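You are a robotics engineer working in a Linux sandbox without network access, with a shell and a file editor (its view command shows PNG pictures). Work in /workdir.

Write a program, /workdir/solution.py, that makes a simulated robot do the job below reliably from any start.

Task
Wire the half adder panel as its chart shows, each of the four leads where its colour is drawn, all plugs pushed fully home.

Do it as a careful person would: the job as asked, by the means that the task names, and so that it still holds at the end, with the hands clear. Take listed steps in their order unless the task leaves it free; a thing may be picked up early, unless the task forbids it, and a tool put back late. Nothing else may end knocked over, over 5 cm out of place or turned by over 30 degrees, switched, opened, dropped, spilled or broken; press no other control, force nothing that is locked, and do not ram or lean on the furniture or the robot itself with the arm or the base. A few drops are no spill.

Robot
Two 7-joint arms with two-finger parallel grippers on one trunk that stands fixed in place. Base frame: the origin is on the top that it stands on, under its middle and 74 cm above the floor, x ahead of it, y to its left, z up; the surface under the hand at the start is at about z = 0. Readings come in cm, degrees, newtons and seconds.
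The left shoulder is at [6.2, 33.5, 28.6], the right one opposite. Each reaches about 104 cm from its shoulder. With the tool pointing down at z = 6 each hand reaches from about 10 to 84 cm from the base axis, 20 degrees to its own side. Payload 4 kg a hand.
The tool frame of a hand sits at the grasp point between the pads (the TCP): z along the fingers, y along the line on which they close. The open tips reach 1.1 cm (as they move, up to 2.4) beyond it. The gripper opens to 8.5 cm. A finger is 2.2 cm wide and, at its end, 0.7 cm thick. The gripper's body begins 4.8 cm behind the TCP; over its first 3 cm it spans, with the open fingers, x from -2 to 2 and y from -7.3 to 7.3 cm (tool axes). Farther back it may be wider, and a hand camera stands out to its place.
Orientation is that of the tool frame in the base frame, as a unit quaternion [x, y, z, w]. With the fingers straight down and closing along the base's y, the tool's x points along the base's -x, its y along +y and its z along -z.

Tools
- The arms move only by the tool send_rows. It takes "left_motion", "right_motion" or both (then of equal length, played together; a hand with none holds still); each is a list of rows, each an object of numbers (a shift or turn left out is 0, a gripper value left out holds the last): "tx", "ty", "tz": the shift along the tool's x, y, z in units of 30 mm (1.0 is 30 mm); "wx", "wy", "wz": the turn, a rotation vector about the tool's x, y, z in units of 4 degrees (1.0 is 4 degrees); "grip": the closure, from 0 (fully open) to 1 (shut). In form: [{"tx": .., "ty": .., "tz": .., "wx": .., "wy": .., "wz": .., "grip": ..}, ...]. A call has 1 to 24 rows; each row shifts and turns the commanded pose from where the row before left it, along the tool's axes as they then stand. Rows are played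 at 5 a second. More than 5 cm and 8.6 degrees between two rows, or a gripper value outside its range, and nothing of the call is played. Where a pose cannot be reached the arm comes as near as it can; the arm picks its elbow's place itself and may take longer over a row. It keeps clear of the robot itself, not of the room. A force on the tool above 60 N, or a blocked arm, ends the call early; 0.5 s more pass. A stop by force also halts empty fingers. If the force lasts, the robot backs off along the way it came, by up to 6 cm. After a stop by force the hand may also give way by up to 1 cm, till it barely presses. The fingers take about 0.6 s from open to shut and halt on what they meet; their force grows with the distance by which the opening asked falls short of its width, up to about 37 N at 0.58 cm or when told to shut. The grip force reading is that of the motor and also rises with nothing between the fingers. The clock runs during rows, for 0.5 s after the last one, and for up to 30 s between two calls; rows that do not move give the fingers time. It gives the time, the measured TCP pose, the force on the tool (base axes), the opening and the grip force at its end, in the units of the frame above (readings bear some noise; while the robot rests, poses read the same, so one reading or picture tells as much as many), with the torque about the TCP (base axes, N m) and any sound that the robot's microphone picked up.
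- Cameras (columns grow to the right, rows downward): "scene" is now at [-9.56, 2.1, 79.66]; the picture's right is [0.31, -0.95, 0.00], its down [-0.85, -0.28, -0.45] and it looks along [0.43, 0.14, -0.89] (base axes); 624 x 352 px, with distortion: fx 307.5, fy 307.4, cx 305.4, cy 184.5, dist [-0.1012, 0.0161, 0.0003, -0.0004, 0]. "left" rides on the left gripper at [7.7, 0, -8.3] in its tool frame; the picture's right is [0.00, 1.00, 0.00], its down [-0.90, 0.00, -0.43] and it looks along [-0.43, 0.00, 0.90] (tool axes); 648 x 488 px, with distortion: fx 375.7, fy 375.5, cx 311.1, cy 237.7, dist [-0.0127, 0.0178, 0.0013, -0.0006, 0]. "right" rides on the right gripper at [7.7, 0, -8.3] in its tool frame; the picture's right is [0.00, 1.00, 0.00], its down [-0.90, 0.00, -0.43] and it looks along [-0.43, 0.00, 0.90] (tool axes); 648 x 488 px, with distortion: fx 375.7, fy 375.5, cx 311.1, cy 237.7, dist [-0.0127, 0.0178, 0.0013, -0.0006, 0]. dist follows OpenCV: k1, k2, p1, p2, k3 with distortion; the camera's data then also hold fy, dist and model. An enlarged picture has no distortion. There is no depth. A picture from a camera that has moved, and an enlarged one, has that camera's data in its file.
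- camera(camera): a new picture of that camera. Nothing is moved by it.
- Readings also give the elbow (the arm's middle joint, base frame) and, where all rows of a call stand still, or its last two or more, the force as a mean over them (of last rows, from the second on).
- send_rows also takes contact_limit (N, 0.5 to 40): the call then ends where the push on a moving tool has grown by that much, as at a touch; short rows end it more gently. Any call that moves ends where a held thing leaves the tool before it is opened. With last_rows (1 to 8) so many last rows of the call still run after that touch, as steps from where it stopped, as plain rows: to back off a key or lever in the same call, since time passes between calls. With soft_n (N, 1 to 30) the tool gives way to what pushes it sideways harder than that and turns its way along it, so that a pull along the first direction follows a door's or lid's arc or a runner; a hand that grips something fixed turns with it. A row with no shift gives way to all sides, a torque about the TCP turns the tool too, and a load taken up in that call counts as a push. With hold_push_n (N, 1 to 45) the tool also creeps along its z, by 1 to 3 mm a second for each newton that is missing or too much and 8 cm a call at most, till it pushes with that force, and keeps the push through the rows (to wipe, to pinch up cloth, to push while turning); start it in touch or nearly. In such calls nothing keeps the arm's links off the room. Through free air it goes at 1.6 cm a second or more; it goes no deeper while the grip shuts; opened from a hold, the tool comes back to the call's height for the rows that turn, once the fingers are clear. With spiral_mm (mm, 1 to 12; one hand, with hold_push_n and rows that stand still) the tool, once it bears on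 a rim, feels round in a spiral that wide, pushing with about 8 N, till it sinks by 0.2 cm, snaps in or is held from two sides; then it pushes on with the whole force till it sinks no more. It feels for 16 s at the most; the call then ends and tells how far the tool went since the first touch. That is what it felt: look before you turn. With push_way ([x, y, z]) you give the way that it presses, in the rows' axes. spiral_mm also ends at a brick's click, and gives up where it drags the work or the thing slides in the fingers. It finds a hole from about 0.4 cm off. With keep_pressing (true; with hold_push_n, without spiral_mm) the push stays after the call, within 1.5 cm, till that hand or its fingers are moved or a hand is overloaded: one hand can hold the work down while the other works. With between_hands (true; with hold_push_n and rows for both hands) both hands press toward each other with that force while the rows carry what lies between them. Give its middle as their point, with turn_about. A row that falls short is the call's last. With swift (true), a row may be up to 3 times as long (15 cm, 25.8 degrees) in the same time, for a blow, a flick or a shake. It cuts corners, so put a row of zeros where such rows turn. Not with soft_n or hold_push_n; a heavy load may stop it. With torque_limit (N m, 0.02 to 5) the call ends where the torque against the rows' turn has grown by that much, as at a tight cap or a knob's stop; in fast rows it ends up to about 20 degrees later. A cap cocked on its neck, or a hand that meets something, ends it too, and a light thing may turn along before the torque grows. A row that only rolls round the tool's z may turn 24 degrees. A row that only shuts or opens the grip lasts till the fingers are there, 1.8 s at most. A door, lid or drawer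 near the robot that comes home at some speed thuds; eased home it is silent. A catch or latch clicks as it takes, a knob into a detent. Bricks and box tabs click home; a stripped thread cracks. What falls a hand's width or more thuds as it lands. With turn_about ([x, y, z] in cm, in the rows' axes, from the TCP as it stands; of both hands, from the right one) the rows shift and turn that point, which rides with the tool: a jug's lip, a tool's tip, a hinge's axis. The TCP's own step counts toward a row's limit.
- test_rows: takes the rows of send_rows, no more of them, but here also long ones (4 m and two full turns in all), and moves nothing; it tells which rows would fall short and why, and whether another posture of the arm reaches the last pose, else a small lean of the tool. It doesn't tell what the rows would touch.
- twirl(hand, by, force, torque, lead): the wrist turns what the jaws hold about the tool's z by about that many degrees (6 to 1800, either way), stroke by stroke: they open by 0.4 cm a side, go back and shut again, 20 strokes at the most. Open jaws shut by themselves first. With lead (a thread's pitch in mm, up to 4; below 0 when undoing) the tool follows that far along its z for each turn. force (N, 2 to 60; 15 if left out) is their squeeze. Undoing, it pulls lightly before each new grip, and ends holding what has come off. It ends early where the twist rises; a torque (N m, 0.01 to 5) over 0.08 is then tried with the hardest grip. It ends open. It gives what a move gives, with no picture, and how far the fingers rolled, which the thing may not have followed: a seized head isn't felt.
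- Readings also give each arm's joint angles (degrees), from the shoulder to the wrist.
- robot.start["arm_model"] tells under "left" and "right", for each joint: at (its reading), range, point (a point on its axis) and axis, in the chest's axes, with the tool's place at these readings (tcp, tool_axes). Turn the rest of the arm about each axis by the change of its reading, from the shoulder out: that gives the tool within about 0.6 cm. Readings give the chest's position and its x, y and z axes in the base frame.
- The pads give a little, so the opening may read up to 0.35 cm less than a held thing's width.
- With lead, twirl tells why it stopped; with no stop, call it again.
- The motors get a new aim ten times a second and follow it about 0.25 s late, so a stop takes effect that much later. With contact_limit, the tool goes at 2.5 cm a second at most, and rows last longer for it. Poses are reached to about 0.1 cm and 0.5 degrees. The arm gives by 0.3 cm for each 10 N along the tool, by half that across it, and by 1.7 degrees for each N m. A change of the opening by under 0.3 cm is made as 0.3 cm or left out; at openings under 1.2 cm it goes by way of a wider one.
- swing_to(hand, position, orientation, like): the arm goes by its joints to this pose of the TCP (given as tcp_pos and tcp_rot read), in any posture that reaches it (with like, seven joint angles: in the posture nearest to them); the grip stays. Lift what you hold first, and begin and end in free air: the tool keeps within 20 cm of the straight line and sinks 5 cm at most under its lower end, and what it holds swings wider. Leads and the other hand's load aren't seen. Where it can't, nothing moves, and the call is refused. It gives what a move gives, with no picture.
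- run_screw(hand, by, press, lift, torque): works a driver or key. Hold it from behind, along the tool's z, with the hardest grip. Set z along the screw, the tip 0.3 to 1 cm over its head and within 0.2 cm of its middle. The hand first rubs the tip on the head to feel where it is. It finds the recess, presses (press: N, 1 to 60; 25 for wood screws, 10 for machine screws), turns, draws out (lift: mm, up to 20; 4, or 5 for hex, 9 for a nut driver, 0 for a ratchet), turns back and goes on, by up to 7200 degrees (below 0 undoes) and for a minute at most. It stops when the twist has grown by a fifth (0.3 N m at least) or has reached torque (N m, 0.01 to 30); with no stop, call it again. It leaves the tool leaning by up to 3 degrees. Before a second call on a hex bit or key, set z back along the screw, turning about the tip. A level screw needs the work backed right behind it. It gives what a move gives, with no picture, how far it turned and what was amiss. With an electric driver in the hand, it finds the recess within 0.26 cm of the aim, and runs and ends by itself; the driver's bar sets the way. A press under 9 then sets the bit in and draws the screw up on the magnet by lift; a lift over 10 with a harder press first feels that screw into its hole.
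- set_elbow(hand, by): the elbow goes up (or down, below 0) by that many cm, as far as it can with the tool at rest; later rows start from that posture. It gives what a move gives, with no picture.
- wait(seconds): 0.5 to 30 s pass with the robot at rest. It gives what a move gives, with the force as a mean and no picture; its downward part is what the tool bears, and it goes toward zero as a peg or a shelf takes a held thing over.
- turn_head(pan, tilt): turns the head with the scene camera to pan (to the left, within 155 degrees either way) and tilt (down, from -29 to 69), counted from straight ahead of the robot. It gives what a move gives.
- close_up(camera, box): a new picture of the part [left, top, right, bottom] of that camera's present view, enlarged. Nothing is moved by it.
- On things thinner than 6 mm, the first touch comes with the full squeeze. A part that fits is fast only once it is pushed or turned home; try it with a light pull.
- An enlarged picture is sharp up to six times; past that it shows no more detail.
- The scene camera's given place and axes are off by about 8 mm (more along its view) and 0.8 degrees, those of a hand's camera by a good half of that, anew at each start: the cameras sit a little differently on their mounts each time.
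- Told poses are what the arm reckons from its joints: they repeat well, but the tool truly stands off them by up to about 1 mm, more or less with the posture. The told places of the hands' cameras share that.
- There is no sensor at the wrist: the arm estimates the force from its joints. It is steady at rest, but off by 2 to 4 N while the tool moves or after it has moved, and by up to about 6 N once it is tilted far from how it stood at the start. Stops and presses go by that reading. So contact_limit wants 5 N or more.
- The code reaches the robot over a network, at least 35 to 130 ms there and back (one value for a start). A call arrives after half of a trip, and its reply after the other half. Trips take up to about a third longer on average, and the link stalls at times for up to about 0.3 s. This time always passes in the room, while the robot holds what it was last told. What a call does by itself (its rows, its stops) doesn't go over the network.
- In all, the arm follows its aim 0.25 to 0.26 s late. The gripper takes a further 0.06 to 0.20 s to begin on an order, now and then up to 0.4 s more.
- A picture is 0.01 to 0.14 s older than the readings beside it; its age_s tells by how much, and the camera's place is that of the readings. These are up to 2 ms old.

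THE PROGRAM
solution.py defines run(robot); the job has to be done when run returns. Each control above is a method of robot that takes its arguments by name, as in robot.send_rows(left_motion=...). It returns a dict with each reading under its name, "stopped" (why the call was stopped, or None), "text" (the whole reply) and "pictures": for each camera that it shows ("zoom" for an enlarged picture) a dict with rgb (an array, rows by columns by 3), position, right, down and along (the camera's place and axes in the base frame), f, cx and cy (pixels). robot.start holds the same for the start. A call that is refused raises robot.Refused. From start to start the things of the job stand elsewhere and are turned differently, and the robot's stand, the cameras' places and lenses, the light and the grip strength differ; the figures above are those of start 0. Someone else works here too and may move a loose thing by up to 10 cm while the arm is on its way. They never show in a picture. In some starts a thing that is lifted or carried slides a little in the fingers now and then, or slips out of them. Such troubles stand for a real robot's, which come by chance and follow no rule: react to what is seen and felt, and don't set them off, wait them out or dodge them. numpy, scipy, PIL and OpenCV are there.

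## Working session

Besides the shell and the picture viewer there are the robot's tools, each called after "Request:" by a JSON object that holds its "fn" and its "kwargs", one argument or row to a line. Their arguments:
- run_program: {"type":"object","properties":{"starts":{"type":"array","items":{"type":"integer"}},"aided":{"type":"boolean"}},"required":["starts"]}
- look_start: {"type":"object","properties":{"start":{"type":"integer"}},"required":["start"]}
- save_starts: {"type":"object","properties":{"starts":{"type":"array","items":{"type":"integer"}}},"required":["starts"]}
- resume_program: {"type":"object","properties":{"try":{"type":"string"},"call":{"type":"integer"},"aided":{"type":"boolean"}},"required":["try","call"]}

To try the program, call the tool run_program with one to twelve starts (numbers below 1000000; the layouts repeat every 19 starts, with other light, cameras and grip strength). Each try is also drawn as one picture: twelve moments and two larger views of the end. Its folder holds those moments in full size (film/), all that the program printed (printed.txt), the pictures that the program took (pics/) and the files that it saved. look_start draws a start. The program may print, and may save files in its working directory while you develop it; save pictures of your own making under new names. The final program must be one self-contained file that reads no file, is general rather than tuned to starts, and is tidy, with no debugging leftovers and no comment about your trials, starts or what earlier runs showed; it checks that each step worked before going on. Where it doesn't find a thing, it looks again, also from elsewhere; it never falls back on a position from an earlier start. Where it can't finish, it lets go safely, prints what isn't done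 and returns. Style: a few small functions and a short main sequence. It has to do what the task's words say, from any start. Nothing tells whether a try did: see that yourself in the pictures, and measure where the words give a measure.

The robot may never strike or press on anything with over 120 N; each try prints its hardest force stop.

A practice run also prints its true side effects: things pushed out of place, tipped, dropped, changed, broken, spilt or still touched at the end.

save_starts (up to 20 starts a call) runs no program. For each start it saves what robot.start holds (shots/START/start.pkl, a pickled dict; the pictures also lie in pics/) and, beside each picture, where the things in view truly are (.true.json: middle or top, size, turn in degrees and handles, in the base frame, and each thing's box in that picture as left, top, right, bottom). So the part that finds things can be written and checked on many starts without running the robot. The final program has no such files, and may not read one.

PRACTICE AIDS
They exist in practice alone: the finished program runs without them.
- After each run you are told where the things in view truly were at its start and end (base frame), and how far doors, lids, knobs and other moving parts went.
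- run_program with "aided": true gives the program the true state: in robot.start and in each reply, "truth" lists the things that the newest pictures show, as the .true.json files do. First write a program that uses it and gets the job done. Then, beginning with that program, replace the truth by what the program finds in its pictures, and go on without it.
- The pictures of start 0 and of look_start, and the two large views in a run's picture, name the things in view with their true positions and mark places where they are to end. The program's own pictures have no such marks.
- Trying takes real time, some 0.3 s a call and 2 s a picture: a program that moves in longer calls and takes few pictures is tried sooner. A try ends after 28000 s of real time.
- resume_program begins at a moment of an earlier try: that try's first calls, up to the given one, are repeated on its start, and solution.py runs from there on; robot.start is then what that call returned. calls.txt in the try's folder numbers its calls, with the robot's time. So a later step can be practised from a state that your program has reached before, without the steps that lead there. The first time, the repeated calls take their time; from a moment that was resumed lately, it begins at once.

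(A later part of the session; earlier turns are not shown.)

```bash
cd /workdir && sed -n 1,520p solution.py
```

```text
"""Wires the half adder panel as its chart shows.

A plug that lies flat is taken with the hand leaning by about 45 degrees, so that a quarter turn
stands it upright with the hand leaning the other way and its camera facing pin and socket.
Lengths are in cm and angles in degrees. A pose is a 4 x 4 matrix in the base frame. A plug's
frame sits in the middle of its body's front face, with z along the pin.
"""
from contextlib import suppress
from functools import reduce
from itertools import islice, product

import cv2
import numpy as np
from scipy.ndimage import map_coordinates
from scipy.optimize import least_squares, linear_sum_assignment
from scipy.sparse import csr_matrix
from scipy.sparse.csgraph import dijkstra
from scipy.spatial.transform import Rotation

EX, EY, UP = np.eye(3)
RANDOM = np.random.default_rng(0)

# The panel, from the middle of its sockets: the input column, then the gate column, far to near.
SOCKETS = np.array([[x, y, 0.0] for y in (4.2, -4.2) for x in (5.4, 2.2, -2.2, -5.4)])
SOCKET_NAMES = ["A upper", "A lower", "B upper", "B lower", "XOR upper", "XOR lower", "AND upper", "AND lower"]
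ORDER = (4, 0, 1, 5, 2, 6, 7, 3)
SOCKET_RADIUS = 0.73
PANEL_TOP = 3.4

# The chart leans back and draws the sockets enlarged.
CHART_SLOPE, CHART_SCALE = 62.0, 1.49

# Each lead's colour as log(red / green) and log(blue / green), after white balance.
HUES = {"red": (1.45, -0.1), "yellow": (0.27, -1.8), "blue": (-0.55, 0.75), "green": (-1.0, -0.6)}

# The plug: its pin's length, and its eight-sided body as (z, half the width across flats).
PIN = 1.4
BODY = np.array([[r * np.cos(a) / np.cos(np.pi / 8), r * np.sin(a) / np.cos(np.pi / 8), z]
                 for z, r in ((0.0, 0.55), (-0.06, 0.61), (-2.67, 0.61), (-3.02, 0.44), (-3.1, 0.3))
                 for a in np.pi / 8 + np.arange(8) * np.pi / 4])
NOSE, TAIL = np.maximum(BODY[:24], [-1, -1, -0.3]), np.minimum(BODY[8:], [1, 1, -2.3])
MIDDLE = np.array([0, 0, -1.5])
OUTLINE_POINTS = 72
CORD_REACH = 26.0

PIN_DOWN = np.diag([1.0, -1.0, -1.0])

# Boxes, from the table under the sockets' middle: table, two walls, panel, and the kit next to it.
# The table's lies a little low, since the fingertips may come close to it.
FIXTURES = np.array([[(-99, -199, -50), (99, 99, -0.5)], [(-99, 30.3, -50), (99, 99, 199)],
                     [(46, -199, -50), (99, 99, 199)], [(-8.2, -12.9, -50), (8.2, 8.95, PANEL_TOP)],
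                     [(-20, -99, -50), (99, -37, 7.5)], [(-20, -99, -50), (99, -48, 14)],
                     [(19, -99, -50), (99, -38, 28)]])
MAST = [((0, 0, 0), (0, 0, 6), 5.0), ((6.7, 0, 9.3), (-8, 0, 13.3), 4.0), ((0, 0, 12), (-15, 0, 70), 3.0),
        ((-15, 0, 74), (-10, 2, 80), 9.0)]

# Balls that enclose the hand: x, y, z and radius in the tool frame.
HAND_BALLS = np.array([(x, side * y, z, r) for side in (1, -1) for x, y, z, r in (
    (-0.75, 1.45, 2.0, 0.35), (0.75, 1.45, 2.0, 0.35), (-0.45, 1.8, 1.2, 0.7), (0.45, 1.8, 1.2, 0.7),
    (-0.45, 1.8, 0.1, 0.7), (0.45, 1.8, 0.1, 0.7), (0, 1.9, -1.6, 1.4), (0, 2.8, -4, 2.0), (0, 4.7, -6.8, 1.9),
    (0, 1.6, -6.8, 2.4), (5.6, 2.4, -15.4, 2.6))]
    + [(0, 0, z, r) for z, r in ((-10.5, 4.2), (-15, 4.7), (-20, 4.8), (-25.5, 5.3), (-31, 5.8))]
    + [(8.35, 0, -10, 2.0), (5.5, 0, -11.5, 1.8), (-4, 0, -10.5, 2.6)])
# Balls that enclose the arm: joint, share of the link beyond it, offset along the joint's axis, and radius.
ARM_BALLS = ([(1, share, 0, 6.3) for share in (0.35, 0.55, 0.8)] + [(3, share, 0, 5.8) for share in (0.25, 0.5, 0.75)]
             + [(joint, 0, side * offset, r) for joint, offset, r in ((3, 3.3, 6.2), (5, 4.2, 4.6))
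                for side in (1, -1)])

JAWS_OPEN = 0.76
FINGER_TIP = np.array([[-1.1, 0, 2.35], [1.1, 0, 2.35]])
CAMERA_AT = np.array([7.7, 0.0, -8.3])
HOVER, TRAVEL_FLOOR, ARCH, ELBOW_BACK = 13.8, 10.5, 19.0, -22.0
LONGEST_SWING = np.array([60, 50, 60, 50, 80, 60, 130])
SWING_PIECE = 30
GIVE = 0.026  # cm per newton
SWITCH_COST = 80
LOOKOUTS = (-19, 16, 0, -32, 25)
TRIES = 4
PATIENCE = 4500  # seconds
# Each push on a plug in newtons, with how far the plug may still seem to stand out after it.
PUSHES = ((26, 0.07), (31, 0.1), (36, 0.12))
# The same allowance for each inspection of the whole panel.
ALLOWANCES = (0.035, 0.05, 0.07, 0.09, 0.12, 0.12)


class Setback(Exception):
    """A step did not work; the caller may look again and start over."""


# ---------------------------------------------------------------- geometry

def unit(v):
    return v / np.linalg.norm(v, axis=-1, keepdims=True)


def turn(axis, degrees):
    """Rotation matrices about one axis, for any array of angles."""
    angle = np.radians(np.asarray(degrees, float))[..., None, None]
    cross = np.cross(np.eye(3), axis)
    return np.eye(3) + np.sin(angle) * cross + (1 - np.cos(angle)) * (cross @ cross)


def pose(position=(0, 0, 0), rotation=np.eye(3)):
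    matrix = np.eye(4)
    matrix[:3, :3], matrix[:3, 3] = rotation, position
    return matrix


def nudge(x):
    """The pose of a shift followed by a rotation vector."""
    return pose(x[:3], Rotation.from_rotvec(x[3:6], degrees=True).as_matrix())


def place(frame, points):
    return np.asarray(points, float) @ frame[:3, :3].T + frame[:3, 3]


def shifted(frame, by):
    return pose(frame[:3, 3] + by, frame[:3, :3])


def axes_of(z, y):
    """The rotation with this z axis and its y axis as near to y as can be."""
    x = unit(np.cross(y, z))
    return np.stack([x, np.cross(z, x), z], -1)


def segment_distance(points, a, b):
    along = np.clip((points - a) @ (b - a) / ((b - a) @ (b - a)), 0, 1)
    return np.linalg.norm(points - a - along[..., None] * (b - a), axis=-1)


def circle(count):
    return turn(UP, np.arange(count) * 360 / count) @ EX


# ---------------------------------------------------------------- vision

class View:
    """A picture and the camera that took it; mount corrects where that sits on its hand."""

    def __init__(self, picture, white=(1, 1, 1), hand=np.eye(4), mount=np.eye(4)):
        self.picture, self.hand = picture, hand
        self.rgb = picture["rgb"].astype(np.float32) / np.float32(white)
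        told = pose(picture["position"], np.stack([picture[k] for k in ("right", "down", "along")], 1))
        self.on_hand = np.linalg.inv(hand) @ told
        self.remount(mount)
        self.focal = np.array([picture["f"], picture.get("fy", picture["f"])])
        self.centre = np.array([picture["cx"], picture["cy"]])
        self.dist = np.array(picture.get("dist", np.zeros(5)), float)
        self.smooth = cv2.GaussianBlur(self.rgb, (0, 0), 0.8)
        self.tints = {}

    def remount(self, mount):
        self.frame = self.hand @ self.on_hand @ mount
        self.eye = self.frame[:3, 3]

    def pixels(self, points):
        local = (points - self.eye) @ self.frame[:3, :3]
        x, y = np.moveaxis(np.clip(local[..., :2] / np.maximum(local[..., 2:], 0.1), -1.5, 1.5), -1, 0)
        k1, k2, p1, p2, _ = self.dist
        r = x * x + y * y
        gain = 1 + k1 * r + k2 * r * r + 2 * p1 * y + 2 * p2 * x
        return self.centre + self.focal * np.stack([x * gain + p2 * r, y * gain + p1 * r], -1)

    def ray(self, pixel):
        x, y = cv2.undistortPoints(((pixel - self.centre) / self.focal).reshape(1, 1, 2), np.eye(3), self.dist).ravel()
        return unit(self.frame[:3, :3] @ [x, y, 1])

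    def scale(self, point):
        """Pixels per cm at a point."""
        return self.focal[0] / max((point - self.eye) @ self.frame[:3, 2], 1.0)

    def covers(self, pixels):
        return ((pixels > 6) & (pixels < np.array(self.rgb.shape[1::-1]) - 7)).all(-1)

    def shows(self, points):
        return self.covers(self.pixels(points))

    def sample(self, image, points):
        return read_pixels(image, self.pixels(points))

    def tint(self, colour=None):
        """Per pixel, 0 to 1: how surely it has that lead's colour, or that of any lead."""
        if colour is None:
            return reduce(np.maximum, map(self.tint, HUES))
        if colour not in self.tints:
            hue = np.array(HUES[colour], np.float32)
            chroma = np.log((self.smooth[..., ::2] + 4) / (self.smooth[..., 1:2] + 4))
            along, aside = chroma @ hue / (hue @ hue), np.abs(chroma @ [hue[1], -hue[0]]) / (hue @ hue)
            self.tints[colour] = (np.clip((along - 0.25) / 0.25, 0, 1) * (aside < 0.42 * along)).astype(np.float32)
        return self.tints[colour]


def read_pixels(image, pixels):
    return map_coordinates(image, [pixels[..., 1], pixels[..., 0]], order=1)


def match_dots(view, image, dots, radius, tilt, xs, ys):
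    """Where a pattern of bright dots, standing on the table's top, best fits an image: score and pose."""
    rim = np.vstack([0.6 * radius * circle(6), 1.45 * radius * circle(6)])
    pattern = (dots[:, None] + rim @ tilt.T).reshape(-1, 3)
    wanted = unit(np.tile(np.repeat([1.0, -1.0], 6), len(dots)))

    def best(spots, yaws):
        scores = []
        for yaw in yaws:
            seen = view.sample(image, spots[:, None] + pattern @ turn(UP, yaw).T)
            seen -= seen.mean(1, keepdims=True)
            scores.append(seen @ wanted / (np.linalg.norm(seen, axis=1) + 0.3 * image.std()))
        i, j = np.unravel_index(np.argmax(scores), (len(yaws), len(spots)))
        return scores[i][j], spots[j], yaws[i]

    def grid(x, y):
        return np.stack(np.meshgrid(x, y, 0.0), -1).reshape(-1, 3)

    _, spot, yaw = best(grid(np.arange(*xs, 0.6 * radius), np.arange(*ys, 0.6 * radius)), np.arange(-18, 19, 4.5))
    fine = np.linspace(-0.6, 0.6, 9) * radius
    score, spot, yaw = best(spot + grid(fine, fine), yaw + np.arange(-4, 4.1, 0.5))
    return score, pose(spot, turn(UP, yaw))


def find_panel(view, xs=(15, 45), ys=(-20, 45), levels=(PANEL_TOP,)):
    """The pose of the middle of the sockets, on whichever level it seems to be, or None."""
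    darkness = 255 - view.smooth.max(2)
    matches = [match_dots(view, darkness, SOCKETS + level * UP, SOCKET_RADIUS, np.eye(3), xs, ys) for level in levels]
    best = np.argmax([score for score, _ in matches])
    return shifted(matches[best][1], levels[best] * UP) if matches[best][0] > 0.7 else None


def white_of(view, panel):
    """The camera's colour cast, from the bare strip between the two columns of sockets."""
    strip = place(panel, np.mgrid[-6:6:20j, -2:2:7j, 0:1].T.reshape(-1, 3))
    white = np.array([np.median(view.sample(view.picture["rgb"][..., i].astype(float), strip)) for i in range(3)])
    return white / white[1]


def read_chart(view, panel):
    """The pose of the chart's foot and the colour it draws at each socket, or None."""
    tilt = turn(EY, -CHART_SLOPE)
    dots = (CHART_SCALE * SOCKETS + [14.6, 3.3, 0]) @ tilt.T
    x, y = panel[:2, 3]
    score, foot = match_dots(view, view.tint(), dots, 1.0, tilt, (x + 8, x + 36), (y - 25, y + 25))
    spots = place(foot, dots[:, None] + 0.5 * circle(8) @ tilt.T)
    ends = 2 * list(HUES)
    shares = np.array([view.sample(view.tint(colour), spots).mean(1) for colour in ends]).T
    sockets, chosen = linear_sum_assignment(-shares)
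    # Seven dots settle the eighth, which a cord may cover.
    if score > 0.55 and np.sum(shares[sockets, chosen] > 0.5) >= 7:
        return foot, [ends[i] for i in chosen]
    return None


def socket_middle(view, guess):
    """The middle of a socket's dark ring on the level of the guess, or None if it isn't seen clearly."""
    spokes, radii = circle(48), np.linspace(0.45, 1.0, 40)
    for _ in range(3):
        points = guess + spokes[:, None] * radii[:, None]
        light = view.sample(view.rgb.max(2), points)
        dark, bright = np.percentile(light, [15, 80])
        edges = 0.45 + 0.55 * np.clip((bright - light) / (bright - dark + 1e-6), 0, 1).mean(1)
        fit = least_squares(lambda x: spokes[:, :2] @ x[:2] + x[2] - edges, [0, 0, SOCKET_RADIUS],
                            loss="cauchy", f_scale=0.02)
        guess = guess + [*fit.x[:2], 0]
    clear = np.mean(np.abs(fit.fun) < 0.04) > 0.65 and abs(fit.x[2] - SOCKET_RADIUS) < 0.06
    return guess if clear and bright > 1.6 * dark and view.shows(points).all() else None


def fit_mount(views, guess):
    """From several views of the sockets: how the camera sits off its told place, and the panel's pose."""
    sightings = []
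    for view in views:
        view.remount(np.eye(4))
        rough = find_panel(view, guess[0, 3] + [-4, 4], guess[1, 3] + [-4, 4], PANEL_TOP + np.linspace(-2.4, 2.4, 7))
        found = [] if rough is None else [(s, socket_middle(view, place(rough, s))) for s in SOCKETS]
        found = [(s, view.pixels(middle)) for s, middle in found if middle is not None]
        if len(found) >= 4:
            sightings.append((view, *map(np.array, zip(*found))))
    if len(sightings) < 5:
        return None

    def misfit(x):
        errors = [x[:6], [(x[8] - PANEL_TOP) * 40]]
        for view, sockets, pixels in sightings:
            view.remount(nudge(x))
            errors.append((view.pixels(sockets @ turn(UP, x[9]).T + x[6:9]) - pixels).ravel())
        return np.concatenate(errors)

    fit = least_squares(misfit, [0] * 6 + [*guess[:3, 3], 0], loss="soft_l1")
    return (nudge(fit.x), pose(fit.x[6:9], turn(UP, fit.x[9]))) if np.median(np.abs(fit.fun)) < 1 else None


def silhouette(view, points):
    """The corners of a convex shape's outline in a view, its sides, and their outward normals."""
    pixels = view.pixels(points)
    corners = pixels[cv2.convexHull(pixels.astype(np.float32), returnPoints=False).ravel()]
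    sides = np.roll(corners, -1, 0) - corners
    return corners, sides, unit(sides) @ [[0, -1], [1, 0]]


def find_edges(view, colour, plug, reach, part):
    """Pixels where the colour ends, within reach of the outline of a plug's body, nose or tail."""
    corners, sides, normals = silhouette(view, place(plug, part))
    run = np.append(0, np.cumsum(np.linalg.norm(sides, axis=1)))
    side, share = np.divmod(np.interp(np.arange(OUTLINE_POINTS) / OUTLINE_POINTS * run[-1], run, range(len(run))), 1)
    corners, sides, normals = (part[side.astype(int)] for part in (corners, sides, normals))
    starts, scale = corners + share[:, None] * sides, view.scale(plug[:3, 3])
    steps = np.arange(-reach * scale - 1, reach * scale + 1.01, 0.2)

    def profile(image, offset):
        return read_pixels(image, starts[:, None] + normals[:, None] * (steps + offset)[:, None])

    gap, tint = max(2.0, 0.04 * scale), view.tint(colour)
    red, blue = HUES[colour]
    contrast = view.smooth @ np.float32([red, -red - blue, blue])
    drop = profile(contrast, -1) - profile(contrast, 1)
    drop *= np.clip(profile(tint, -gap) - profile(tint, gap) - 0.4, 0, 0.3)
    drop *= np.exp(-0.5 * (steps / steps[-1] / 1.5) ** 2)
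    edges = starts + normals * steps[drop.argmax(1)][:, None]
    in_front = normals @ unit(view.pixels(plug[:3, 3]) - view.pixels(place(plug, MIDDLE))) > 0.3
    return edges[(drop.max(1) > 0) & view.covers(edges) & np.where(in_front, part is not TAIL, part is not NOSE)]


def fit_plug(views, colour, guess, slack=(1, 1, 1, 15, 15, 1, 0.03), part=BODY):
    """Fits a plug's pose to its outline; gives it and, for each view, the share of the outline that agrees.

    slack is how far the guess may be off along and about its own x, y and z, and how much stouter
    than it is the plug may look.
    """
    def moved(x):
        return guess @ pose(MIDDLE) @ nudge(np.append(x[:5], 0)) @ pose(-MIDDLE, turn(UP, x[5]))

    def gaps(x):
        points = place(moved(x), part)
        for view, edges in zip(views, outlines):
            (corners, _, normals), scale = silhouette(view, points), view.scale(points[0])
            gap = (edges @ normals.T - (corners * normals).sum(1)).max(1) - x[6] * scale
            yield gap / (reaches[-1] * (7 + 0.12 * scale))

    def misfit(x):
        gap = np.concatenate(list(gaps(x)))
        return np.append(0.4 * gap / (1 + (gap / max(1.0, 0.8 * reach / reaches[-1])) ** 2) ** 0.45, x / slack)

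    x, reaches = np.zeros(7), (0.5, 0.25, 0.1, 0.04, 0.02) if part is NOSE else (0.45, 0.45, 0.2, 0.1)
    for reach in reaches:
        outlines = [find_edges(view, colour, moved(x), reach, part) for view in views]
        x = least_squares(misfit, x, x_scale=slack, max_nfev=20).x
    return moved(x), np.array([np.exp(-(gap / 2) ** 2).sum() / OUTLINE_POINTS for gap in gaps(x)])


def best_fit(view, colour, guesses, slack, part=BODY):
    """The fit to one view that agrees best, from several guesses: its pose and its share."""
    fits = [fit_plug([view], colour, guess, slack, part) for guess in guesses]
    plug, shares = max(fits, key=lambda fit: fit[1][0])
    return plug, shares[0]


def fit_held(view, colour, guess):
    """A held plug's pose. The curve of its front edge tells how it has pivoted between the pads."""
    whole, share = best_fit(view, colour, [guess], (0.03, 0.1, 0.5, 0.7, 2, 1, 0.03))
    guess = whole if share > 0.25 else guess
    rolled = [guess @ pose(rotation=turn(UP, roll)) for roll in (0, 15, -15)]
    (_, unmoved), (plug, share) = (best_fit(view, colour, rolled, (0.1, 0.07, 0.5, 0.7, pivot, 20, 0.008), NOSE)
                                   for pivot in (0.5, 10))
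    convincing = share > np.clip(unmoved + 0.055, 0.22, 0.31)
    return pose(plug[:3, 3], axes_of(plug[:3, 2], guess[:3, 1])) if convincing else guess


def stands(view, colour, socket):
    """Whether a view shows a lead's colour where its plug would stand in a socket."""
    return view.sample(view.tint(colour), socket + np.linspace(0.4, 2.8, 13)[:, None] * UP).mean() > 0.3


def rise_of(view, colour, socket, part=BODY):
    """How far a plug stands out of its socket, or NaN if it isn't seen there."""
    facing = axes_of(-UP, np.cross(socket - view.eye, UP))
    guesses = [pose(socket + rise * UP, facing) for rise in (0, 0.3, 0.6)]
    plug, share = best_fit(view, colour, guesses, (0.02, 0.1, 0.5, 1.5, 1, 1, 0.03), part)
    rise = plug[2, 3] - socket[2]
    return rise if share > 0.35 and rise > -0.3 else np.nan


def levelled(rises):
    """The rises of all plugs in one view, less the plane that they share, which is the camera's error."""
    plane = np.c_[SOCKETS[:, :2] / 10, np.ones(len(SOCKETS))]
    fit = least_squares(lambda x: np.append(np.nan_to_num(rises - plane @ x), x * [0.2, 0.2, 0.03]), np.zeros(3),
                        loss="soft_l1", f_scale=0.015)
    return rises - plane @ fit.x


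def likeness(views, colour, middles, pins):
    """How well plugs with these middles and pin directions match the colour in the views, up to 1."""
    marks = np.array([(z, side, 1 / 15) for z in (-1.2, -0.6, 0, 0.6, 1.1) for side in (-0.35, 0, 0.35)]
                     + [(z, side, -1 / 20) for z in (-1.0, 0, 1.0) for side in (-0.9, 0.9)]
                     + [(1.9, side, -1 / 12) for side in (-0.35, 0, 0.35)]
                     + [(-1.95, side, -1 / 20) for side in (-0.55, 0.55)]
                     + [(z, 0, 1 / 8) for z in (-1.8, -2.1)])
    total = 0
    for view in views:
        across = unit(np.cross(pins, middles - view.eye))
        points = middles[:, None] + marks[:, :1] * pins[:, None] + marks[:, 1:2] * across[:, None]
        total = total + view.sample(view.tint(colour), points) @ marks[:, 2] / 1.25
    return total / len(views)


def thick_spots(view, colour):
    """Pixels where the colour is as wide as a plug's body, which a cord is not."""
    scale = view.focal[0] / (view.eye[2] - 2) * abs(view.frame[2, 2])
    # The wide closing bridges another lead's cord that lies across the plug.
    own, any_lead = (cv2.morphologyEx(np.uint8(tint > 0.5), cv2.MORPH_CLOSE, np.ones((2 * int(gap * scale) + 3,) * 2))
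                     for tint, gap in ((view.tint(colour), 0.3), (view.tint(), 0.04)))
    depth = cv2.distanceTransform(own & any_lead, cv2.DIST_L2, 5)
    count, labels, stats, _ = cv2.connectedComponentsWithStats((depth > 0.33 * scale).astype(np.uint8))
    for i in range(1, count):
        area = stats[i, cv2.CC_STAT_AREA] / scale ** 2
        if 0.25 < area < 9:
            spots = np.argwhere(labels == i)[:, ::-1].astype(float)
            yield spots.mean(0)
            if area > 2.2:
                yield from spots[np.linspace(0, len(spots) - 1, 8).astype(int)[1:-1]]


def find_plugs(views, colour):
    """Rough poses of the plugs of one colour that some views show, the likeliest first."""
    pins = (turn(UP, np.arange(0, 360, 15))[:, None] @ turn(EY, [-25, 0, 25, 50, 75]) @ EX).reshape(-1, 3)
    heights, found, plugs = np.arange(0.6, 7, 0.5), [], []
    for view, spot in [(view, spot) for view in views for spot in thick_spots(view, colour)]:
        ray = view.ray(spot)
        middles = view.eye + ray * ((heights - view.eye[2]) / min(ray[2], -0.1))[:, None]
        tried = np.repeat(middles, len(pins), 0), np.tile(pins, (len(middles), 1))
        for spread in (0.5, 0.3, 0.15, 0.08, 0.04):
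            unusual = 0.04 * np.abs(tried[1][:, 2]) + 0.015 * np.abs(tried[0][:, 2] - 0.6)
            scores = likeness(views, colour, *tried) - unusual
            middle, pin = (np.repeat(part[np.argsort(-scores)[:8]], 60, 0) for part in tried)
            tried = RANDOM.normal(middle, spread), unit(RANDOM.normal(pin, spread / 2))
        found.append((scores.max(), middle[0], pin[0]))
    for score, middle, pin in sorted(found, key=lambda hit: -hit[0]):
        apart = [np.linalg.norm(np.cross(place(plug, MIDDLE) - middle, unit(middle - view.eye)))
                 for plug in plugs for view in views]
        if score > 0.6 and min(apart, default=9) > 1.6:
            plugs.append(lying_pose(middle + 1.5 * pin, pin))
    return plugs


def settled(plug, eye):
    """Where a plug that seems to lie about on the table really lies, along the line of sight from this eye."""
    middle, pin = place(plug, MIDDLE), plug[:3, 2]
    pin = unit(pin * [1, 1, abs(pin[2]) > 0.05])
    gap = place(lying_pose(middle + 1.5 * pin, pin), np.vstack([BODY, (PIN + 0.1) * UP]))[:, 2].min()
    if gap > 0.6:
        return lying_pose(plug[:3, 3], plug[:3, 2])
    return lying_pose(middle + 1.5 * pin - gap * (eye - middle) / (eye - middle)[2], pin)


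def lying_pose(face, pin):
    """A plug's pose with its y axis level and its x axis upward."""
    return pose(face, axes_of(pin, np.cross(pin, UP) + 1e-9 * EY))



# ---------------------------------------------------------------- the room and the arms

class Room:
    """What is known of the bench, and so what the arms must keep clear of."""

    def __init__(self):
        self.panel, self.chart, self.wiring = None, None, None
        self.loose = {colour: [] for colour in HUES}
        self.seated, self.undone = set(), ORDER
        self.views, self.setbacks = [], 0
        self.popped = False  # Whether a plug was heard to leave its socket unasked.

    def whim(self, count):
        """Random extra costs that grow with the setbacks in a row, so that a new try goes another way."""
        return 50 * self.setbacks * RANDOM.random(count)

    def socket(self, index):
        return place(self.panel, SOCKETS[index])

    def partner(self, index):
        """The socket at the other end of the same lead."""
        return next(other for other in ORDER if other != index and self.wiring[other] == self.wiring[index])

    def anchor(self, colour):
        """Where a lead's cord leaves its first plug, once that is plugged in."""
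        return next((self.socket(index) + 4 * UP for index in self.seated if self.wiring[index] == colour), None)

    def arch_distance(self, points):
        """How far some points are from the leads that are plugged in at both ends, whose cords may arch high."""
        feet = np.reshape([self.socket(index) for index in self.seated if self.partner(index) in self.seated], (-1, 3))
        return np.linalg.norm((points[..., None, :] - feet)[..., :2], axis=-1).min(-1, initial=np.inf)

    def floor(self, points):
        """How low a hand may travel over some points."""
        return np.clip(ARCH + 10 - self.arch_distance(points), TRAVEL_FLOOR, ARCH)

    def is_loose(self, plug):
        """Whether what looks like a plug is neither plugged in nor part of the chart or the kit."""
        middle = place(plug, MIDDLE)
        in_socket = any(np.linalg.norm((middle - self.socket(index))[:2]) < 0.9 for index in self.seated)
        before_chart = middle[0] > self.panel[0, 3] + 14 and middle[2] > 2.5
        return not (in_socket or before_chart) and middle[2] < 8 and self.distance(middle, []) > -0.5

    def note(self, views, colour, plugs):
        """Replaces the loose plugs of one colour that these views should show by those that they do show."""
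        unseen = [plug for plug in self.loose[colour] if not all(view.shows(place(plug, MIDDLE)) for view in views)]
        self.loose[colour] = [plug for plug in plugs if self.is_loose(plug)] + unseen

    def loose_places(self):
        return np.array([plug[:3, 3] for plugs in self.loose.values() for plug in plugs])

    def crowding(self, socket, hand):
        """A cost for the plugs that are plugged in under a hand at a socket, and so in its camera's way."""
        eye = place(hand, CAMERA_AT)
        return sum(250 / (1 + (segment_distance(other[:2], socket[:2], eye[:2]) / 1.5) ** 3)
                   for other in map(self.socket, self.seated) if np.linalg.norm(other - socket) > 1)

    def is_bare(self, points):
        """Whether the latest views show no lead at any of these points."""
        return np.min([view.sample(view.tint(), points) for view in self.views], 0).max() < 0.5
```

```bash
cd /workdir && sed -n 520,1000p solution.py
```

```text
        return np.min([view.sample(view.tint(), points) for view in self.views], 0).max() < 0.5

    def boxes(self):
        """Frame, low corner and high corner of the table, walls, panel, neighbouring kit and chart."""
        table = pose(self.panel[:3, 3] - PANEL_TOP * UP)
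        chart = pose([12, 0, 0]) if self.chart is None else self.chart
        half_width = 40 if self.chart is None else 22.5
        return [(table, *corners) for corners in FIXTURES] + [
            (table @ chart @ pose(rotation=turn(EY, -CHART_SLOPE)), (0, -half_width, -15), (31, half_width, 1))]

    def rods(self, but=None):
        """Ends and radius of the mast's parts and of every known plug but those at one or more points."""
        plugs = sum(self.loose.values(), []) + [pose(self.socket(index), PIN_DOWN) for index in self.seated]
        return MAST + [(*place(plug, [[0, 0, -0.2], [0, 0, -3.1]]), 0.62) for plug in plugs
                       if but is None or np.linalg.norm(plug[:3, 3] - but, axis=-1).min() > 0.3]

    def distance(self, points, rods):
        gaps = [segment_distance(points, np.array(a), np.array(b)) - radius for a, b, radius in rods]
        for frame, low, high in self.boxes():
            local = place(np.linalg.inv(frame), points)
            out = np.maximum(low - local, local - high)
            gaps.append(np.linalg.norm(np.maximum(out, 0), axis=-1) + np.minimum(out.max(-1), 0))
        return reduce(np.minimum, gaps)


class Kinematics:
    """An arm's joints. Postures are rows of seven joint angles."""

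    def __init__(self, start, side):
        model = start["arm_model"][side]
        self.at, self.axes = np.array(model["at"]), unit(np.array(model["axis"]))
        self.limits = np.array(model["range"], float).T
        self.points = np.array(model["point"] + [model["tcp"]]) + start["chest position"]
        self.tool = Rotation.from_quat(start[f"{side}_tcp_rot"]).as_matrix()
        self.signs = np.array([-1, 1, 1, 1, 1, 1, 1] if side == "left" else [1, 1, -1, 1, -1, 1, -1])
        self.shoulder = np.append(self.points[0, :2], self.points[1, 2])
        self.lengths = np.linalg.norm(np.diff(self.points[1::2], axis=0), axis=1)

    def forward(self, q):
        """Points on the joints' axes and the TCP, the tool's rotation, and the joints' axes."""
        rotation = np.broadcast_to(np.eye(3), q.shape[:-1] + (3, 3))
        points, axes = [np.broadcast_to(self.points[0], q.shape[:-1] + (3,))], []
        for j, axis in enumerate(self.axes):
            axes.append(rotation @ axis)
            rotation = rotation @ turn(axis, q[..., j] - self.at[j])
            points.append(points[-1] + rotation @ (self.points[j + 1] - self.points[j]))
        return np.stack(points, -2), rotation @ self.tool, np.stack(axes, -2)

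    def slack(self, q):
        return np.minimum(q - self.limits[0], self.limits[1] - q).min(-1)

    def postures(self, target):
        """Postures that roughly reach a pose, for a range of places of the elbow."""
        upper, fore, hand = self.lengths
        to_wrist = place(target, [0, 0, -hand]) - self.shoulder
        span, way = np.linalg.norm(to_wrist), unit(to_wrist)
        along = (upper ** 2 - fore ** 2 + span ** 2) / (2 * span)
        if abs(along) > upper - 1:
            return np.zeros((0, 7))
        aside = turn(way, np.arange(-70, 71, 10)) @ unit(UP - way * way[2])
        elbow = along * way + np.sqrt(upper ** 2 - along ** 2) * aside
        u, f = unit(elbow), unit(to_wrist - elbow)
        hinge = np.cross(u, f)
        first = Rotation.from_matrix(axes_of(u, hinge)).as_euler("ZYZ", degrees=True)
        last = Rotation.from_matrix(axes_of(f, hinge).swapaxes(1, 2) @ target[:3, :3]).as_euler("ZYZ", degrees=True)
        bend = np.degrees(np.arccos((u * f).sum(-1)))[:, None]
        q = np.vstack([np.hstack([a, bend, b + [0, 0, 180]])
                       for a in (first, first * [1, -1, 1] + [180, 0, 180])
                       for b in (last, last * [1, -1, 1] + [180, 0, 180])])
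        q = (q * self.signs + 180) % 360 - 180
        return q[self.slack(q) > 4]

    def refine(self, q, position, rotation=None):
        """Brings postures to a position, and to a rotation if given, by the least joint motion."""
        for _ in range(3):
            points, tool, axes = self.forward(q)
            effect, error = np.cross(axes, points[:, 7:] - points[:, :7]), position - points[:, 7]
            if rotation is not None:
                effect = np.concatenate([effect, 20 * axes], -1)
                error = np.hstack([error, 20 * Rotation.from_matrix(rotation @ tool.swapaxes(1, 2)).as_rotvec()])
            damped = effect.swapaxes(1, 2) @ effect + np.eye(error.shape[1])
            q = q + np.degrees(effect @ np.linalg.solve(damped, error[..., None]))[..., 0]
        return q


class Arm(Kinematics):
    """One arm with its camera: plans clear of the room, moves and looks."""

    def __init__(self, robot, side, readings, room):
        super().__init__(robot.start, side)
        self.robot, self.side, self.readings, self.room = robot, side, readings, room
        self.other, self.parked, self.unloaded = None, False, np.zeros(3)
        self.lead, self.hold = None, None  # The held plug's colour, and the tool's pose in that plug's frame.
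        self.lens = View(robot.start["pictures"][side], hand=self.tcp)
        self.mount, self.white = np.eye(4), np.ones(3)

    def reading(self, name):
        return np.array(self.readings[f"{self.side}_{name}"], float)

    @property
    def q(self):
        return self.reading("joint angles")

    @property
    def tcp(self):
        return pose(self.reading("tcp_pos"), Rotation.from_quat(self.reading("tcp_rot")).as_matrix())

    @property
    def plug(self):
        """The pose of the held plug."""
        return self.tcp @ np.linalg.inv(self.hold)

    @property
    def tip(self):
        return place(self.plug, PIN * UP)

    @property
    def tilt(self):
        """How far the held plug is from standing upright."""
        return np.degrees(np.arccos(np.clip(-self.plug[2, 2], -1, 1)))

    @property
    def load(self):
        return self.reading("contact_force") - self.unloaded

    @property
    def has_plug(self):
        return 1.05 < self.reading("gripper_width") < 1.45

    # Planning

    def clearance(self, q, rods):
        """For each posture, the least gap of the fingertips and that of all the rest."""
        points, tool, axes = self.forward(q)
        links = [points[:, j] + share * (points[:, j + 2] - points[:, j]) + offset * axes[:, j]
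                 for j, share, offset, _ in ARM_BALLS]
        balls = np.concatenate([points[:, 7:] + HAND_BALLS[:, :3] @ tool.swapaxes(1, 2), np.stack(links, 1)], 1)
        columns = [(arm.shoulder * [1, 1, 0], arm.shoulder, 5.2) for arm in (self, self.other)]
        gaps = self.room.distance(balls, rods + columns) - np.append(HAND_BALLS[:, 3], [r for *_, r in ARM_BALLS])
        tips = np.append(HAND_BALLS[:, 3] < 1, np.zeros(len(ARM_BALLS), bool))
        return gaps[:, tips].min(1), gaps[:, ~tips].min(1)

    def rods(self):
        points = self.forward(self.q)[0]
        return [(points[a], points[a + 2], radius) for a, radius in ((1, 7), (3, 6.5), (5, 10))]

    def stances(self, paths, but=None, penalties=None):
        """For some paths of poses: postures from which rows can follow one, their costs, and which it is."""
        found = [(np.zeros((0, 7)), np.zeros(0), np.zeros(0, int))]
        rods = self.room.rods(but) + (self.other.rods() if self.other.parked else [])
        for index, poses in enumerate(paths):
            trail = [self.postures(poses[0])]
            if not len(trail[0]):
                continue
            for target in poses:
                trail.append(self.refine(trail[-1], target[:3, 3], target[:3, :3]))
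            trail = np.array(trail[1:])
            tips, rest = np.reshape(self.clearance(np.vstack(trail), rods), (2, len(poses), -1)).min(1)
            slack, drift = self.slack(trail).min(0), np.abs(trail - trail[0]).max((0, 2))
            awkward = 200 * self.forward(trail[-1])[2][:, 3, 2] ** 2 + 0.3 * np.abs(trail[-1, :, 2])
            tight = 150 * np.maximum(0, 0.5 - tips) + 60 * np.maximum(0, 1.5 - rest) + 4 * np.maximum(0, 15 - slack)
            good = (tips > 0) & (rest > 0) & (slack > 5) & (drift < 40)
            costs = tight + awkward + (penalties[index] if penalties else 0)
            found.append((trail[0, good], costs[good], np.full(good.sum(), index)))
        return [np.concatenate(part) for part in zip(*found)]

    def has_room(self, targets, but=None):
        """For each of some poses near the present one, whether the arm fits there."""
        targets = np.array(targets)
        q = self.refine(np.tile(self.q, (len(targets), 1)), targets[:, :3, 3], targets[:, :3, :3])
        return (np.minimum(*self.clearance(q, self.room.rods(but))) > 0) & (self.slack(q) > 2)

    def tether(self, goals, drag):
        """The far end of the held lead, and how far from it the hand may go; a loose end may be dragged a bit."""
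        anchor = self.room.anchor(self.lead)
        if anchor is not None:
            return anchor, CORD_REACH
        for plug in self.room.loose.get(self.lead, []):
            ends = self.forward(np.vstack([goals, self.q]))[0][:, 7]
            return plug[:3, 3], np.linalg.norm(ends - plug[:3, 3], axis=1).max(initial=CORD_REACH) + drag
        return np.zeros(3), np.inf

    def leeway(self, q, tether):
        """For some postures: the least of the arm's gaps and the cord's slack, and the height over the floor."""
        tcps = self.forward(q)[0][:, 7]
        gaps = self.clearance(q, self.room.rods() + self.other.rods())[1]
        slack = tether[1] - np.linalg.norm(tcps - tether[0], axis=1)
        return np.minimum(gaps, slack), tcps[:, 2] - self.room.floor(tcps)

    def can_swing(self, start, goal, tether):
        q = np.linspace(start, goal, 12)
        (gaps, spare), heights = self.leeway(q, tether), self.forward(q)[0][:, 7, 2]
        return (gaps.min() > min(0, gaps[0] - 0.2) and spare.min() > min(0, spare[[0, -1]].min() - 0.2)
                and heights.min() > heights[[0, -1]].min() - 4)

    def scatter(self, goals, spread, tether):
        """Random clear postures on the way to some goals; with little spread, the TCP keeps near the straight line."""
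        ends = RANDOM.choice(goals, 500)
        share, bend = RANDOM.random((500, 1)), spread * RANDOM.random((500, 1))
        line = (1 - share) * self.tcp[:3, 3] + share * self.forward(ends)[0][:, 7]
        q = (1 - share) * self.q + share * ends + bend * RANDOM.normal(0, 25, (500, 7))
        q = np.vstack([self.refine(q, line + bend * RANDOM.normal([0, 0, 6], 6, (500, 3))), q[:500 * (spread > 1)]])
        q = q[(self.slack(q) > 3) & (self.forward(q)[0][:, 3, 0] > ELBOW_BACK)]
        return q[np.minimum(*self.leeway(q, tether)) > 0.3]

    def cheapest_chain(self, nodes, links, costs, tether):
        """The cheapest chain of clear swings from the last node to one of the first, which have costs; or None."""
        for _ in range(100):
            totals, before = dijkstra(csr_matrix(links), indices=len(nodes) - 1, return_predecessors=True)
            chain = [np.argmin(totals[:len(costs)] + costs)]
            while before[chain[0]] >= 0:
                chain.insert(0, before[chain[0]])
            blocked = [(a, b) for a, b in zip(chain, chain[1:]) if not self.can_swing(nodes[a], nodes[b], tether)]
            if not blocked:
                return chain[1:]
            links[tuple(zip(*blocked))] = 0
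        return None

    def route(self, goals, costs):
        """The postures on a clear way to one of the goals, and which goal that is."""
        for spread in (0.5, 1, 1.3, 1.6, 2, 2, 2) if len(goals) else ():
            chosen = np.argsort(costs + effort(self.q, goals))[:int(30 * spread ** 3) + 2]
            tether = self.tether(goals[chosen], spread ** 4)
            nodes = np.vstack([goals[chosen], self.scatter(goals[chosen], spread, tether), self.q])
            links = (effort(nodes[:, None], nodes) + 25) * (np.abs(nodes[:, None] - nodes) < LONGEST_SWING).all(-1)
            if chain := self.cheapest_chain(nodes, links, costs[chosen], tether):
                return nodes[chain], chosen[chain[-1]]
            # The next round favours goals with the shoulder turned another way.
            costs = costs + 50 * spread ** 4 * (np.abs(goals - goals[chosen[0]])[:, :3].max(1) < 90)
        raise Setback(f"the {self.side} arm has no clear way")

    # Moving

    def call(self, control, **arguments):
        try:
            reply = getattr(self.robot, control)(**arguments)
        except self.robot.Refused as refusal:
            raise Setback(f"{control} was refused: {refusal}") from None
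        self.readings.update(reply)
        self.room.popped |= "pop" in (reply.get("heard") or "")
        return reply

    def rows(self, rows, **options):
        return self.call("send_rows", **{f"{self.side}_motion": rows}, **options)["stopped"]

    def swing(self, goal):
        """Swings to a posture, in pieces that leave the robot no cause for a detour; tells whether it got there."""
        for q in np.linspace(self.q, goal, 2 + int(np.abs(goal - self.q).max() / SWING_PIECE))[1:]:
            points, tool, _ = self.forward(q)
            try:
                stop = self.call("swing_to", hand=self.side, position=points[7].tolist(), like=q.tolist(),
                                 orientation=Rotation.from_matrix(tool).as_quat().tolist())["stopped"]
            except Setback:
                return False
            self.parked = False
            if stop:
                raise Setback(f"the {self.side} arm was stopped: {stop}")
        return True

    def travel(self, goals, costs, indices):
        """Goes to the cheapest of the stances to which there is a clear route; gives its path's index."""
        costs = costs + self.room.whim(len(goals))
        for refusals in range(1, 11):
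            waypoints, best = self.route(goals, costs)
            if all(map(self.swing, waypoints)):
                return indices[best]
            costs = costs + 80 * (effort(goals[best], goals) < 40)
            if refusals % 3 == 0:
                self.shift(2 * UP, contact_limit=12)
        raise Setback(f"the {self.side} arm finds no way")

    def visit(self, paths, *terms):
        """Goes to the first pose of whichever path suits best, with the other arm out of the way; gives the path."""
        self.other.park()
        return paths[self.travel(*self.stances(paths, *terms))]

    def park(self):
        if not self.parked:
            spot = [46, min(1.2 * self.shoulder[1], self.room.panel[1, 3] + 16), 70]
            paths = [[pose(spot, turn(EY, 125) @ turn(UP, roll))] for roll in range(0, 360, 30)]
            goals, costs, indices = self.stances(paths)
            self.travel(goals, 10 * costs, indices)
            self.parked = True

    def move(self, target, step=3.0, **limits):
        """Goes straight to a pose by rows; tells why it was stopped, if it was."""
        change = np.linalg.inv(self.tcp) @ target
        spin = Rotation.from_matrix(change[:3, :3]).as_rotvec(degrees=True)
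        count = 1 + int(max(np.linalg.norm(change[:3, 3]) / step, np.linalg.norm(spin) / 7))
        shifts = Rotation.from_rotvec(np.outer(-np.arange(count) / count, spin), degrees=True).apply(change[:3, 3])
        rows = [dict(zip(("tx", "ty", "tz", "wx", "wy", "wz"), (np.append(shift / 3, spin / 4) / count).tolist()))
                for shift in shifts]
        for first in range(0, count, 24):
            if stop := self.rows(rows[first:first + 24], **limits):
                return stop
        return None

    def shift(self, by, step=3.0, **limits):
        return self.move(shifted(self.tcp, by), step, **limits)

    def aim(self, point, **limits):
        """Takes the held pin's tip to a point."""
        return self.shift(point - self.tip, **limits)

    def press(self, force):
        """Presses straight down with a force, giving way sideways and circling so that the held pin doesn't bind."""
        path = GIVE * self.load * [1, 1, 0] + np.vstack([0.2 * circle(8), np.zeros((3, 3))])
        steps = np.diff(path, axis=0, prepend=0) @ self.tcp[:3, :3] / 3
        self.rows([dict(zip(("tx", "ty", "tz"), step.tolist())) for step in steps],
                  hold_push_n=force + self.unloaded[2], push_way=(-self.tcp[2, :3]).tolist())

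    def ease(self):
        """Gives way till the held plug bears no load."""
        for _ in range(12):
            if np.linalg.norm(self.load) < 4.5:
                break
            self.shift(GIVE * self.load, 0.15)

    def grip(self, closure):
        self.rows([{"grip": closure}])

    def look(self, at, zoom):
        """A picture from the hand once it has come to rest, enlarged round a point."""
        self.call("wait", seconds=0.5)
        self.lens.remount(self.mount)
        if zoom == 1:
            picture = self.call("camera", camera=self.side)["pictures"][self.side]
        else:
            size = np.array(self.lens.rgb.shape[1::-1])
            middle = self.lens.pixels(place(self.lens.hand @ np.linalg.inv(self.tcp), at))
            corner = np.clip(middle - size / zoom / 2, 0, size - size / zoom)
            box = np.append(corner, corner + size / zoom).astype(int).tolist()
            picture = self.call("close_up", camera=self.side, box=box)["pictures"]["zoom"]
        return View(picture, self.white, self.tcp, self.mount)

    def look_along(self, paths, at, zoom):
        """Views of a point from each pose of whichever path suits best."""
        path = self.visit(paths)
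        views = [self.look(at, zoom)]
        for target in path[1:]:
            if self.move(target):
                raise Setback(f"the {self.side} arm was stopped")
            views.append(self.look(at, zoom))
        return views


def effort(start, goal):
    """How far the joints have to go, the heavy ones counting more."""
    return np.linalg.norm((goal - start) * [1, 1.5, 1, 1, 0.7, 0.7, 0.6], axis=-1)


def handiest(arms, paths, *terms):
    """The arm that is best placed for any of some paths."""
    return min(arms, key=lambda arm: arm.stances(paths, *terms)[1].min(initial=1e4) + SWITCH_COST * arm.parked
               + arm.room.whim(1))


# ---------------------------------------------------------------- getting to know the bench

def viewpoint(point, distance, yaw, lean=0.0):
    """The tool's pose from which the camera sees a point clear of the fingers, leaning from straight above."""
    rotation = turn(UP, yaw) @ turn(EY, 191.5 + lean)
    return pose(point - rotation @ (CAMERA_AT + distance * turn(EY, -11.5) @ UP), rotation)


def scene_pictures(robot):
    yield robot.camera(camera="scene")["pictures"]["scene"]
    for pan, tilt in ((10, 55), (35, 60), (-10, 60), (20, 45)):
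        robot.turn_head(pan=pan, tilt=tilt)
        yield robot.camera(camera="scene")["pictures"]["scene"]


def locate_panel(robot, arms):
    for picture in scene_pictures(robot):
        panel = find_panel(View(picture))
        if panel is not None:
            return panel
        for arm in arms:
            arm.shift(5 * UP - 2 * EX)
    raise Setback("the panel was not found")


def learn_wiring(robot, room):
    """Notes where the chart stands and the colour that it draws at each socket."""
    for picture in scene_pictures(robot):
        panel = find_panel(View(picture))
        chart = panel is not None and read_chart(View(picture, white_of(View(picture), panel)), panel)
        if chart:
            room.chart, room.wiring = shifted(chart[0], -panel[:3, 3] * [1, 1, 0]), chart[1]
            return
    raise Setback("the chart could not be read")


def calibrate(arm):
    """Finds how the hand's camera really sits, and the panel's exact place; tells whether that worked."""
    room, views = arm.room, []
    for lean in (15, -15, 15, 0, -15, 15, 0):
        targets = [viewpoint(room.panel[:3, 3], 25, yaw, lean) for yaw in range(0, 360, 15)]
        paths = [[target @ pose([0, side, 0]) for side in (-6, 6)] for target in targets
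                 if all(target[:3, 1] @ view.hand[:3, 1] < 0.6 for view in views[-4:])]
        with suppress(Setback):
            views += arm.look_along(paths, room.panel[:3, 3], 1.3)
            found = len(views) >= 6 and fit_mount(views, room.panel)
            if found:
                arm.mount, room.panel = found
                arm.white = white_of(views[-1], room.panel)
                return True
    return False


def look_down(arms, spot, zoom):
    """Three views of a spot from above, taken by the handier arm."""
    above = np.clip(spot, [17, -99, 0], arms[0].room.panel[:3, 3] + [8, 19, 0])
    paths = [[viewpoint(above + size * corner, 42, yaw, lean) for corner in circle(3)] for size in (-6, 6)
             for yaw in (-105, -90, -75, 75, 90, 105) for lean in (-10, 0, 10)]
    return handiest(arms, paths).look_along(paths, spot, zoom)


def examine(arms, spot):
    """Looks closely round a spot and notes the exact poses of the loose plugs there."""
    views = look_down(arms, spot, 3.5)
    for colour in HUES:
        fits = [fit_plug(views, colour, rough) for rough in find_plugs(views, colour)[:4]]
        plugs = [settled(plug, views[0].eye) for plug, shares in fits if np.median(shares) > 0.4]
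        arms[0].room.note(views, colour, plugs)


def search(arms, colour):
    """The loose plugs of one colour as seen from one lookout after another, first where that lead was last seen."""
    room = arms[0].room
    middle = room.panel[:3, 3] * [1, 1, 0]
    last = next((plug[1, 3] - middle[1] for plug in room.loose[colour]), LOOKOUTS[0])
    for x, y in product((-6, 3), sorted(LOOKOUTS, key=lambda y: abs(y - np.clip(1.3 * last, -19, 16)))):
        room.views = look_down(arms, middle + [x, y, 0], 1)
        for name in HUES:
            room.note(room.views, name, find_plugs(room.views, name))
        rough, looked_at = list(room.loose[colour]), []
        for spot in [place(plug, MIDDLE) for plug in rough[:3]]:
            if all(np.linalg.norm(spot - other) > 4.5 for other in looked_at):
                examine(arms, spot)
                looked_at.append(spot)
        if plugs := [plug for plug in room.loose[colour] if not any(plug is other for other in rough)]:
            yield plugs


# ---------------------------------------------------------------- taking a plug and laying it down

def grasp(tilt, flipped=False, roll=0.0, depth=0.5):
    """The tool's pose in the plug's frame, leaning from square to the plug toward its cord.

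    The fingertips reach past the plug's axis by depth.
    """
    rotation = turn(EY, tilt - 90) @ turn(UP, 180 * flipped)
    tip = FINGER_TIP @ rotation.T
    return pose(rotation=turn(UP, roll)) @ pose([-depth - tip[:, 0].min(), 0, -1.37 - tip[:, 2].mean()], rotation)


def way_down(low):
    """Poses from high above down to this one, with no shift along the line on which the fingers close."""
    up = UP - low[2, 1] * low[:3, 1]
    return [shifted(low, share * max(HOVER - low[2, 3], 8) * up / max(up[2], 0.5)) for share in (1, 0.6, 0.25, 0)]


def pick_paths(plug, holds):
    """Two ways to the plug for each hold; they begin a little aside, where the camera gets a second view."""
    paths = [way_down(plug @ hold) for hold in holds]
    return [[path[0] @ pose([-3.5, side, -3.0])] + path for path in paths for side in (-4, 4)]


def socket_ways(room, index, hold):
    """Paths from over the cords into a socket and back from its plug, one for each side; the socket; their costs."""
    socket = room.socket(index)
    homes = [pose(socket, turn(UP, side) @ PIN_DOWN) @ hold for side in range(0, 360, 15)]
    top = max(HOVER, room.floor(socket) + 2)
    paths = [[shifted(home, (top - home[2, 3]) * UP), *way_down(home), home @ pose([0, 0, -4])] for home in homes]
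    return paths, socket, [room.crowding(socket, home) for home in homes]


def rolls(plug):
    """From which sides a plug may be taken: from above if it lies, from all round if it stands."""
    return range(0, 360, 30) if abs(plug[2, 2]) > 0.6 else [0]
```

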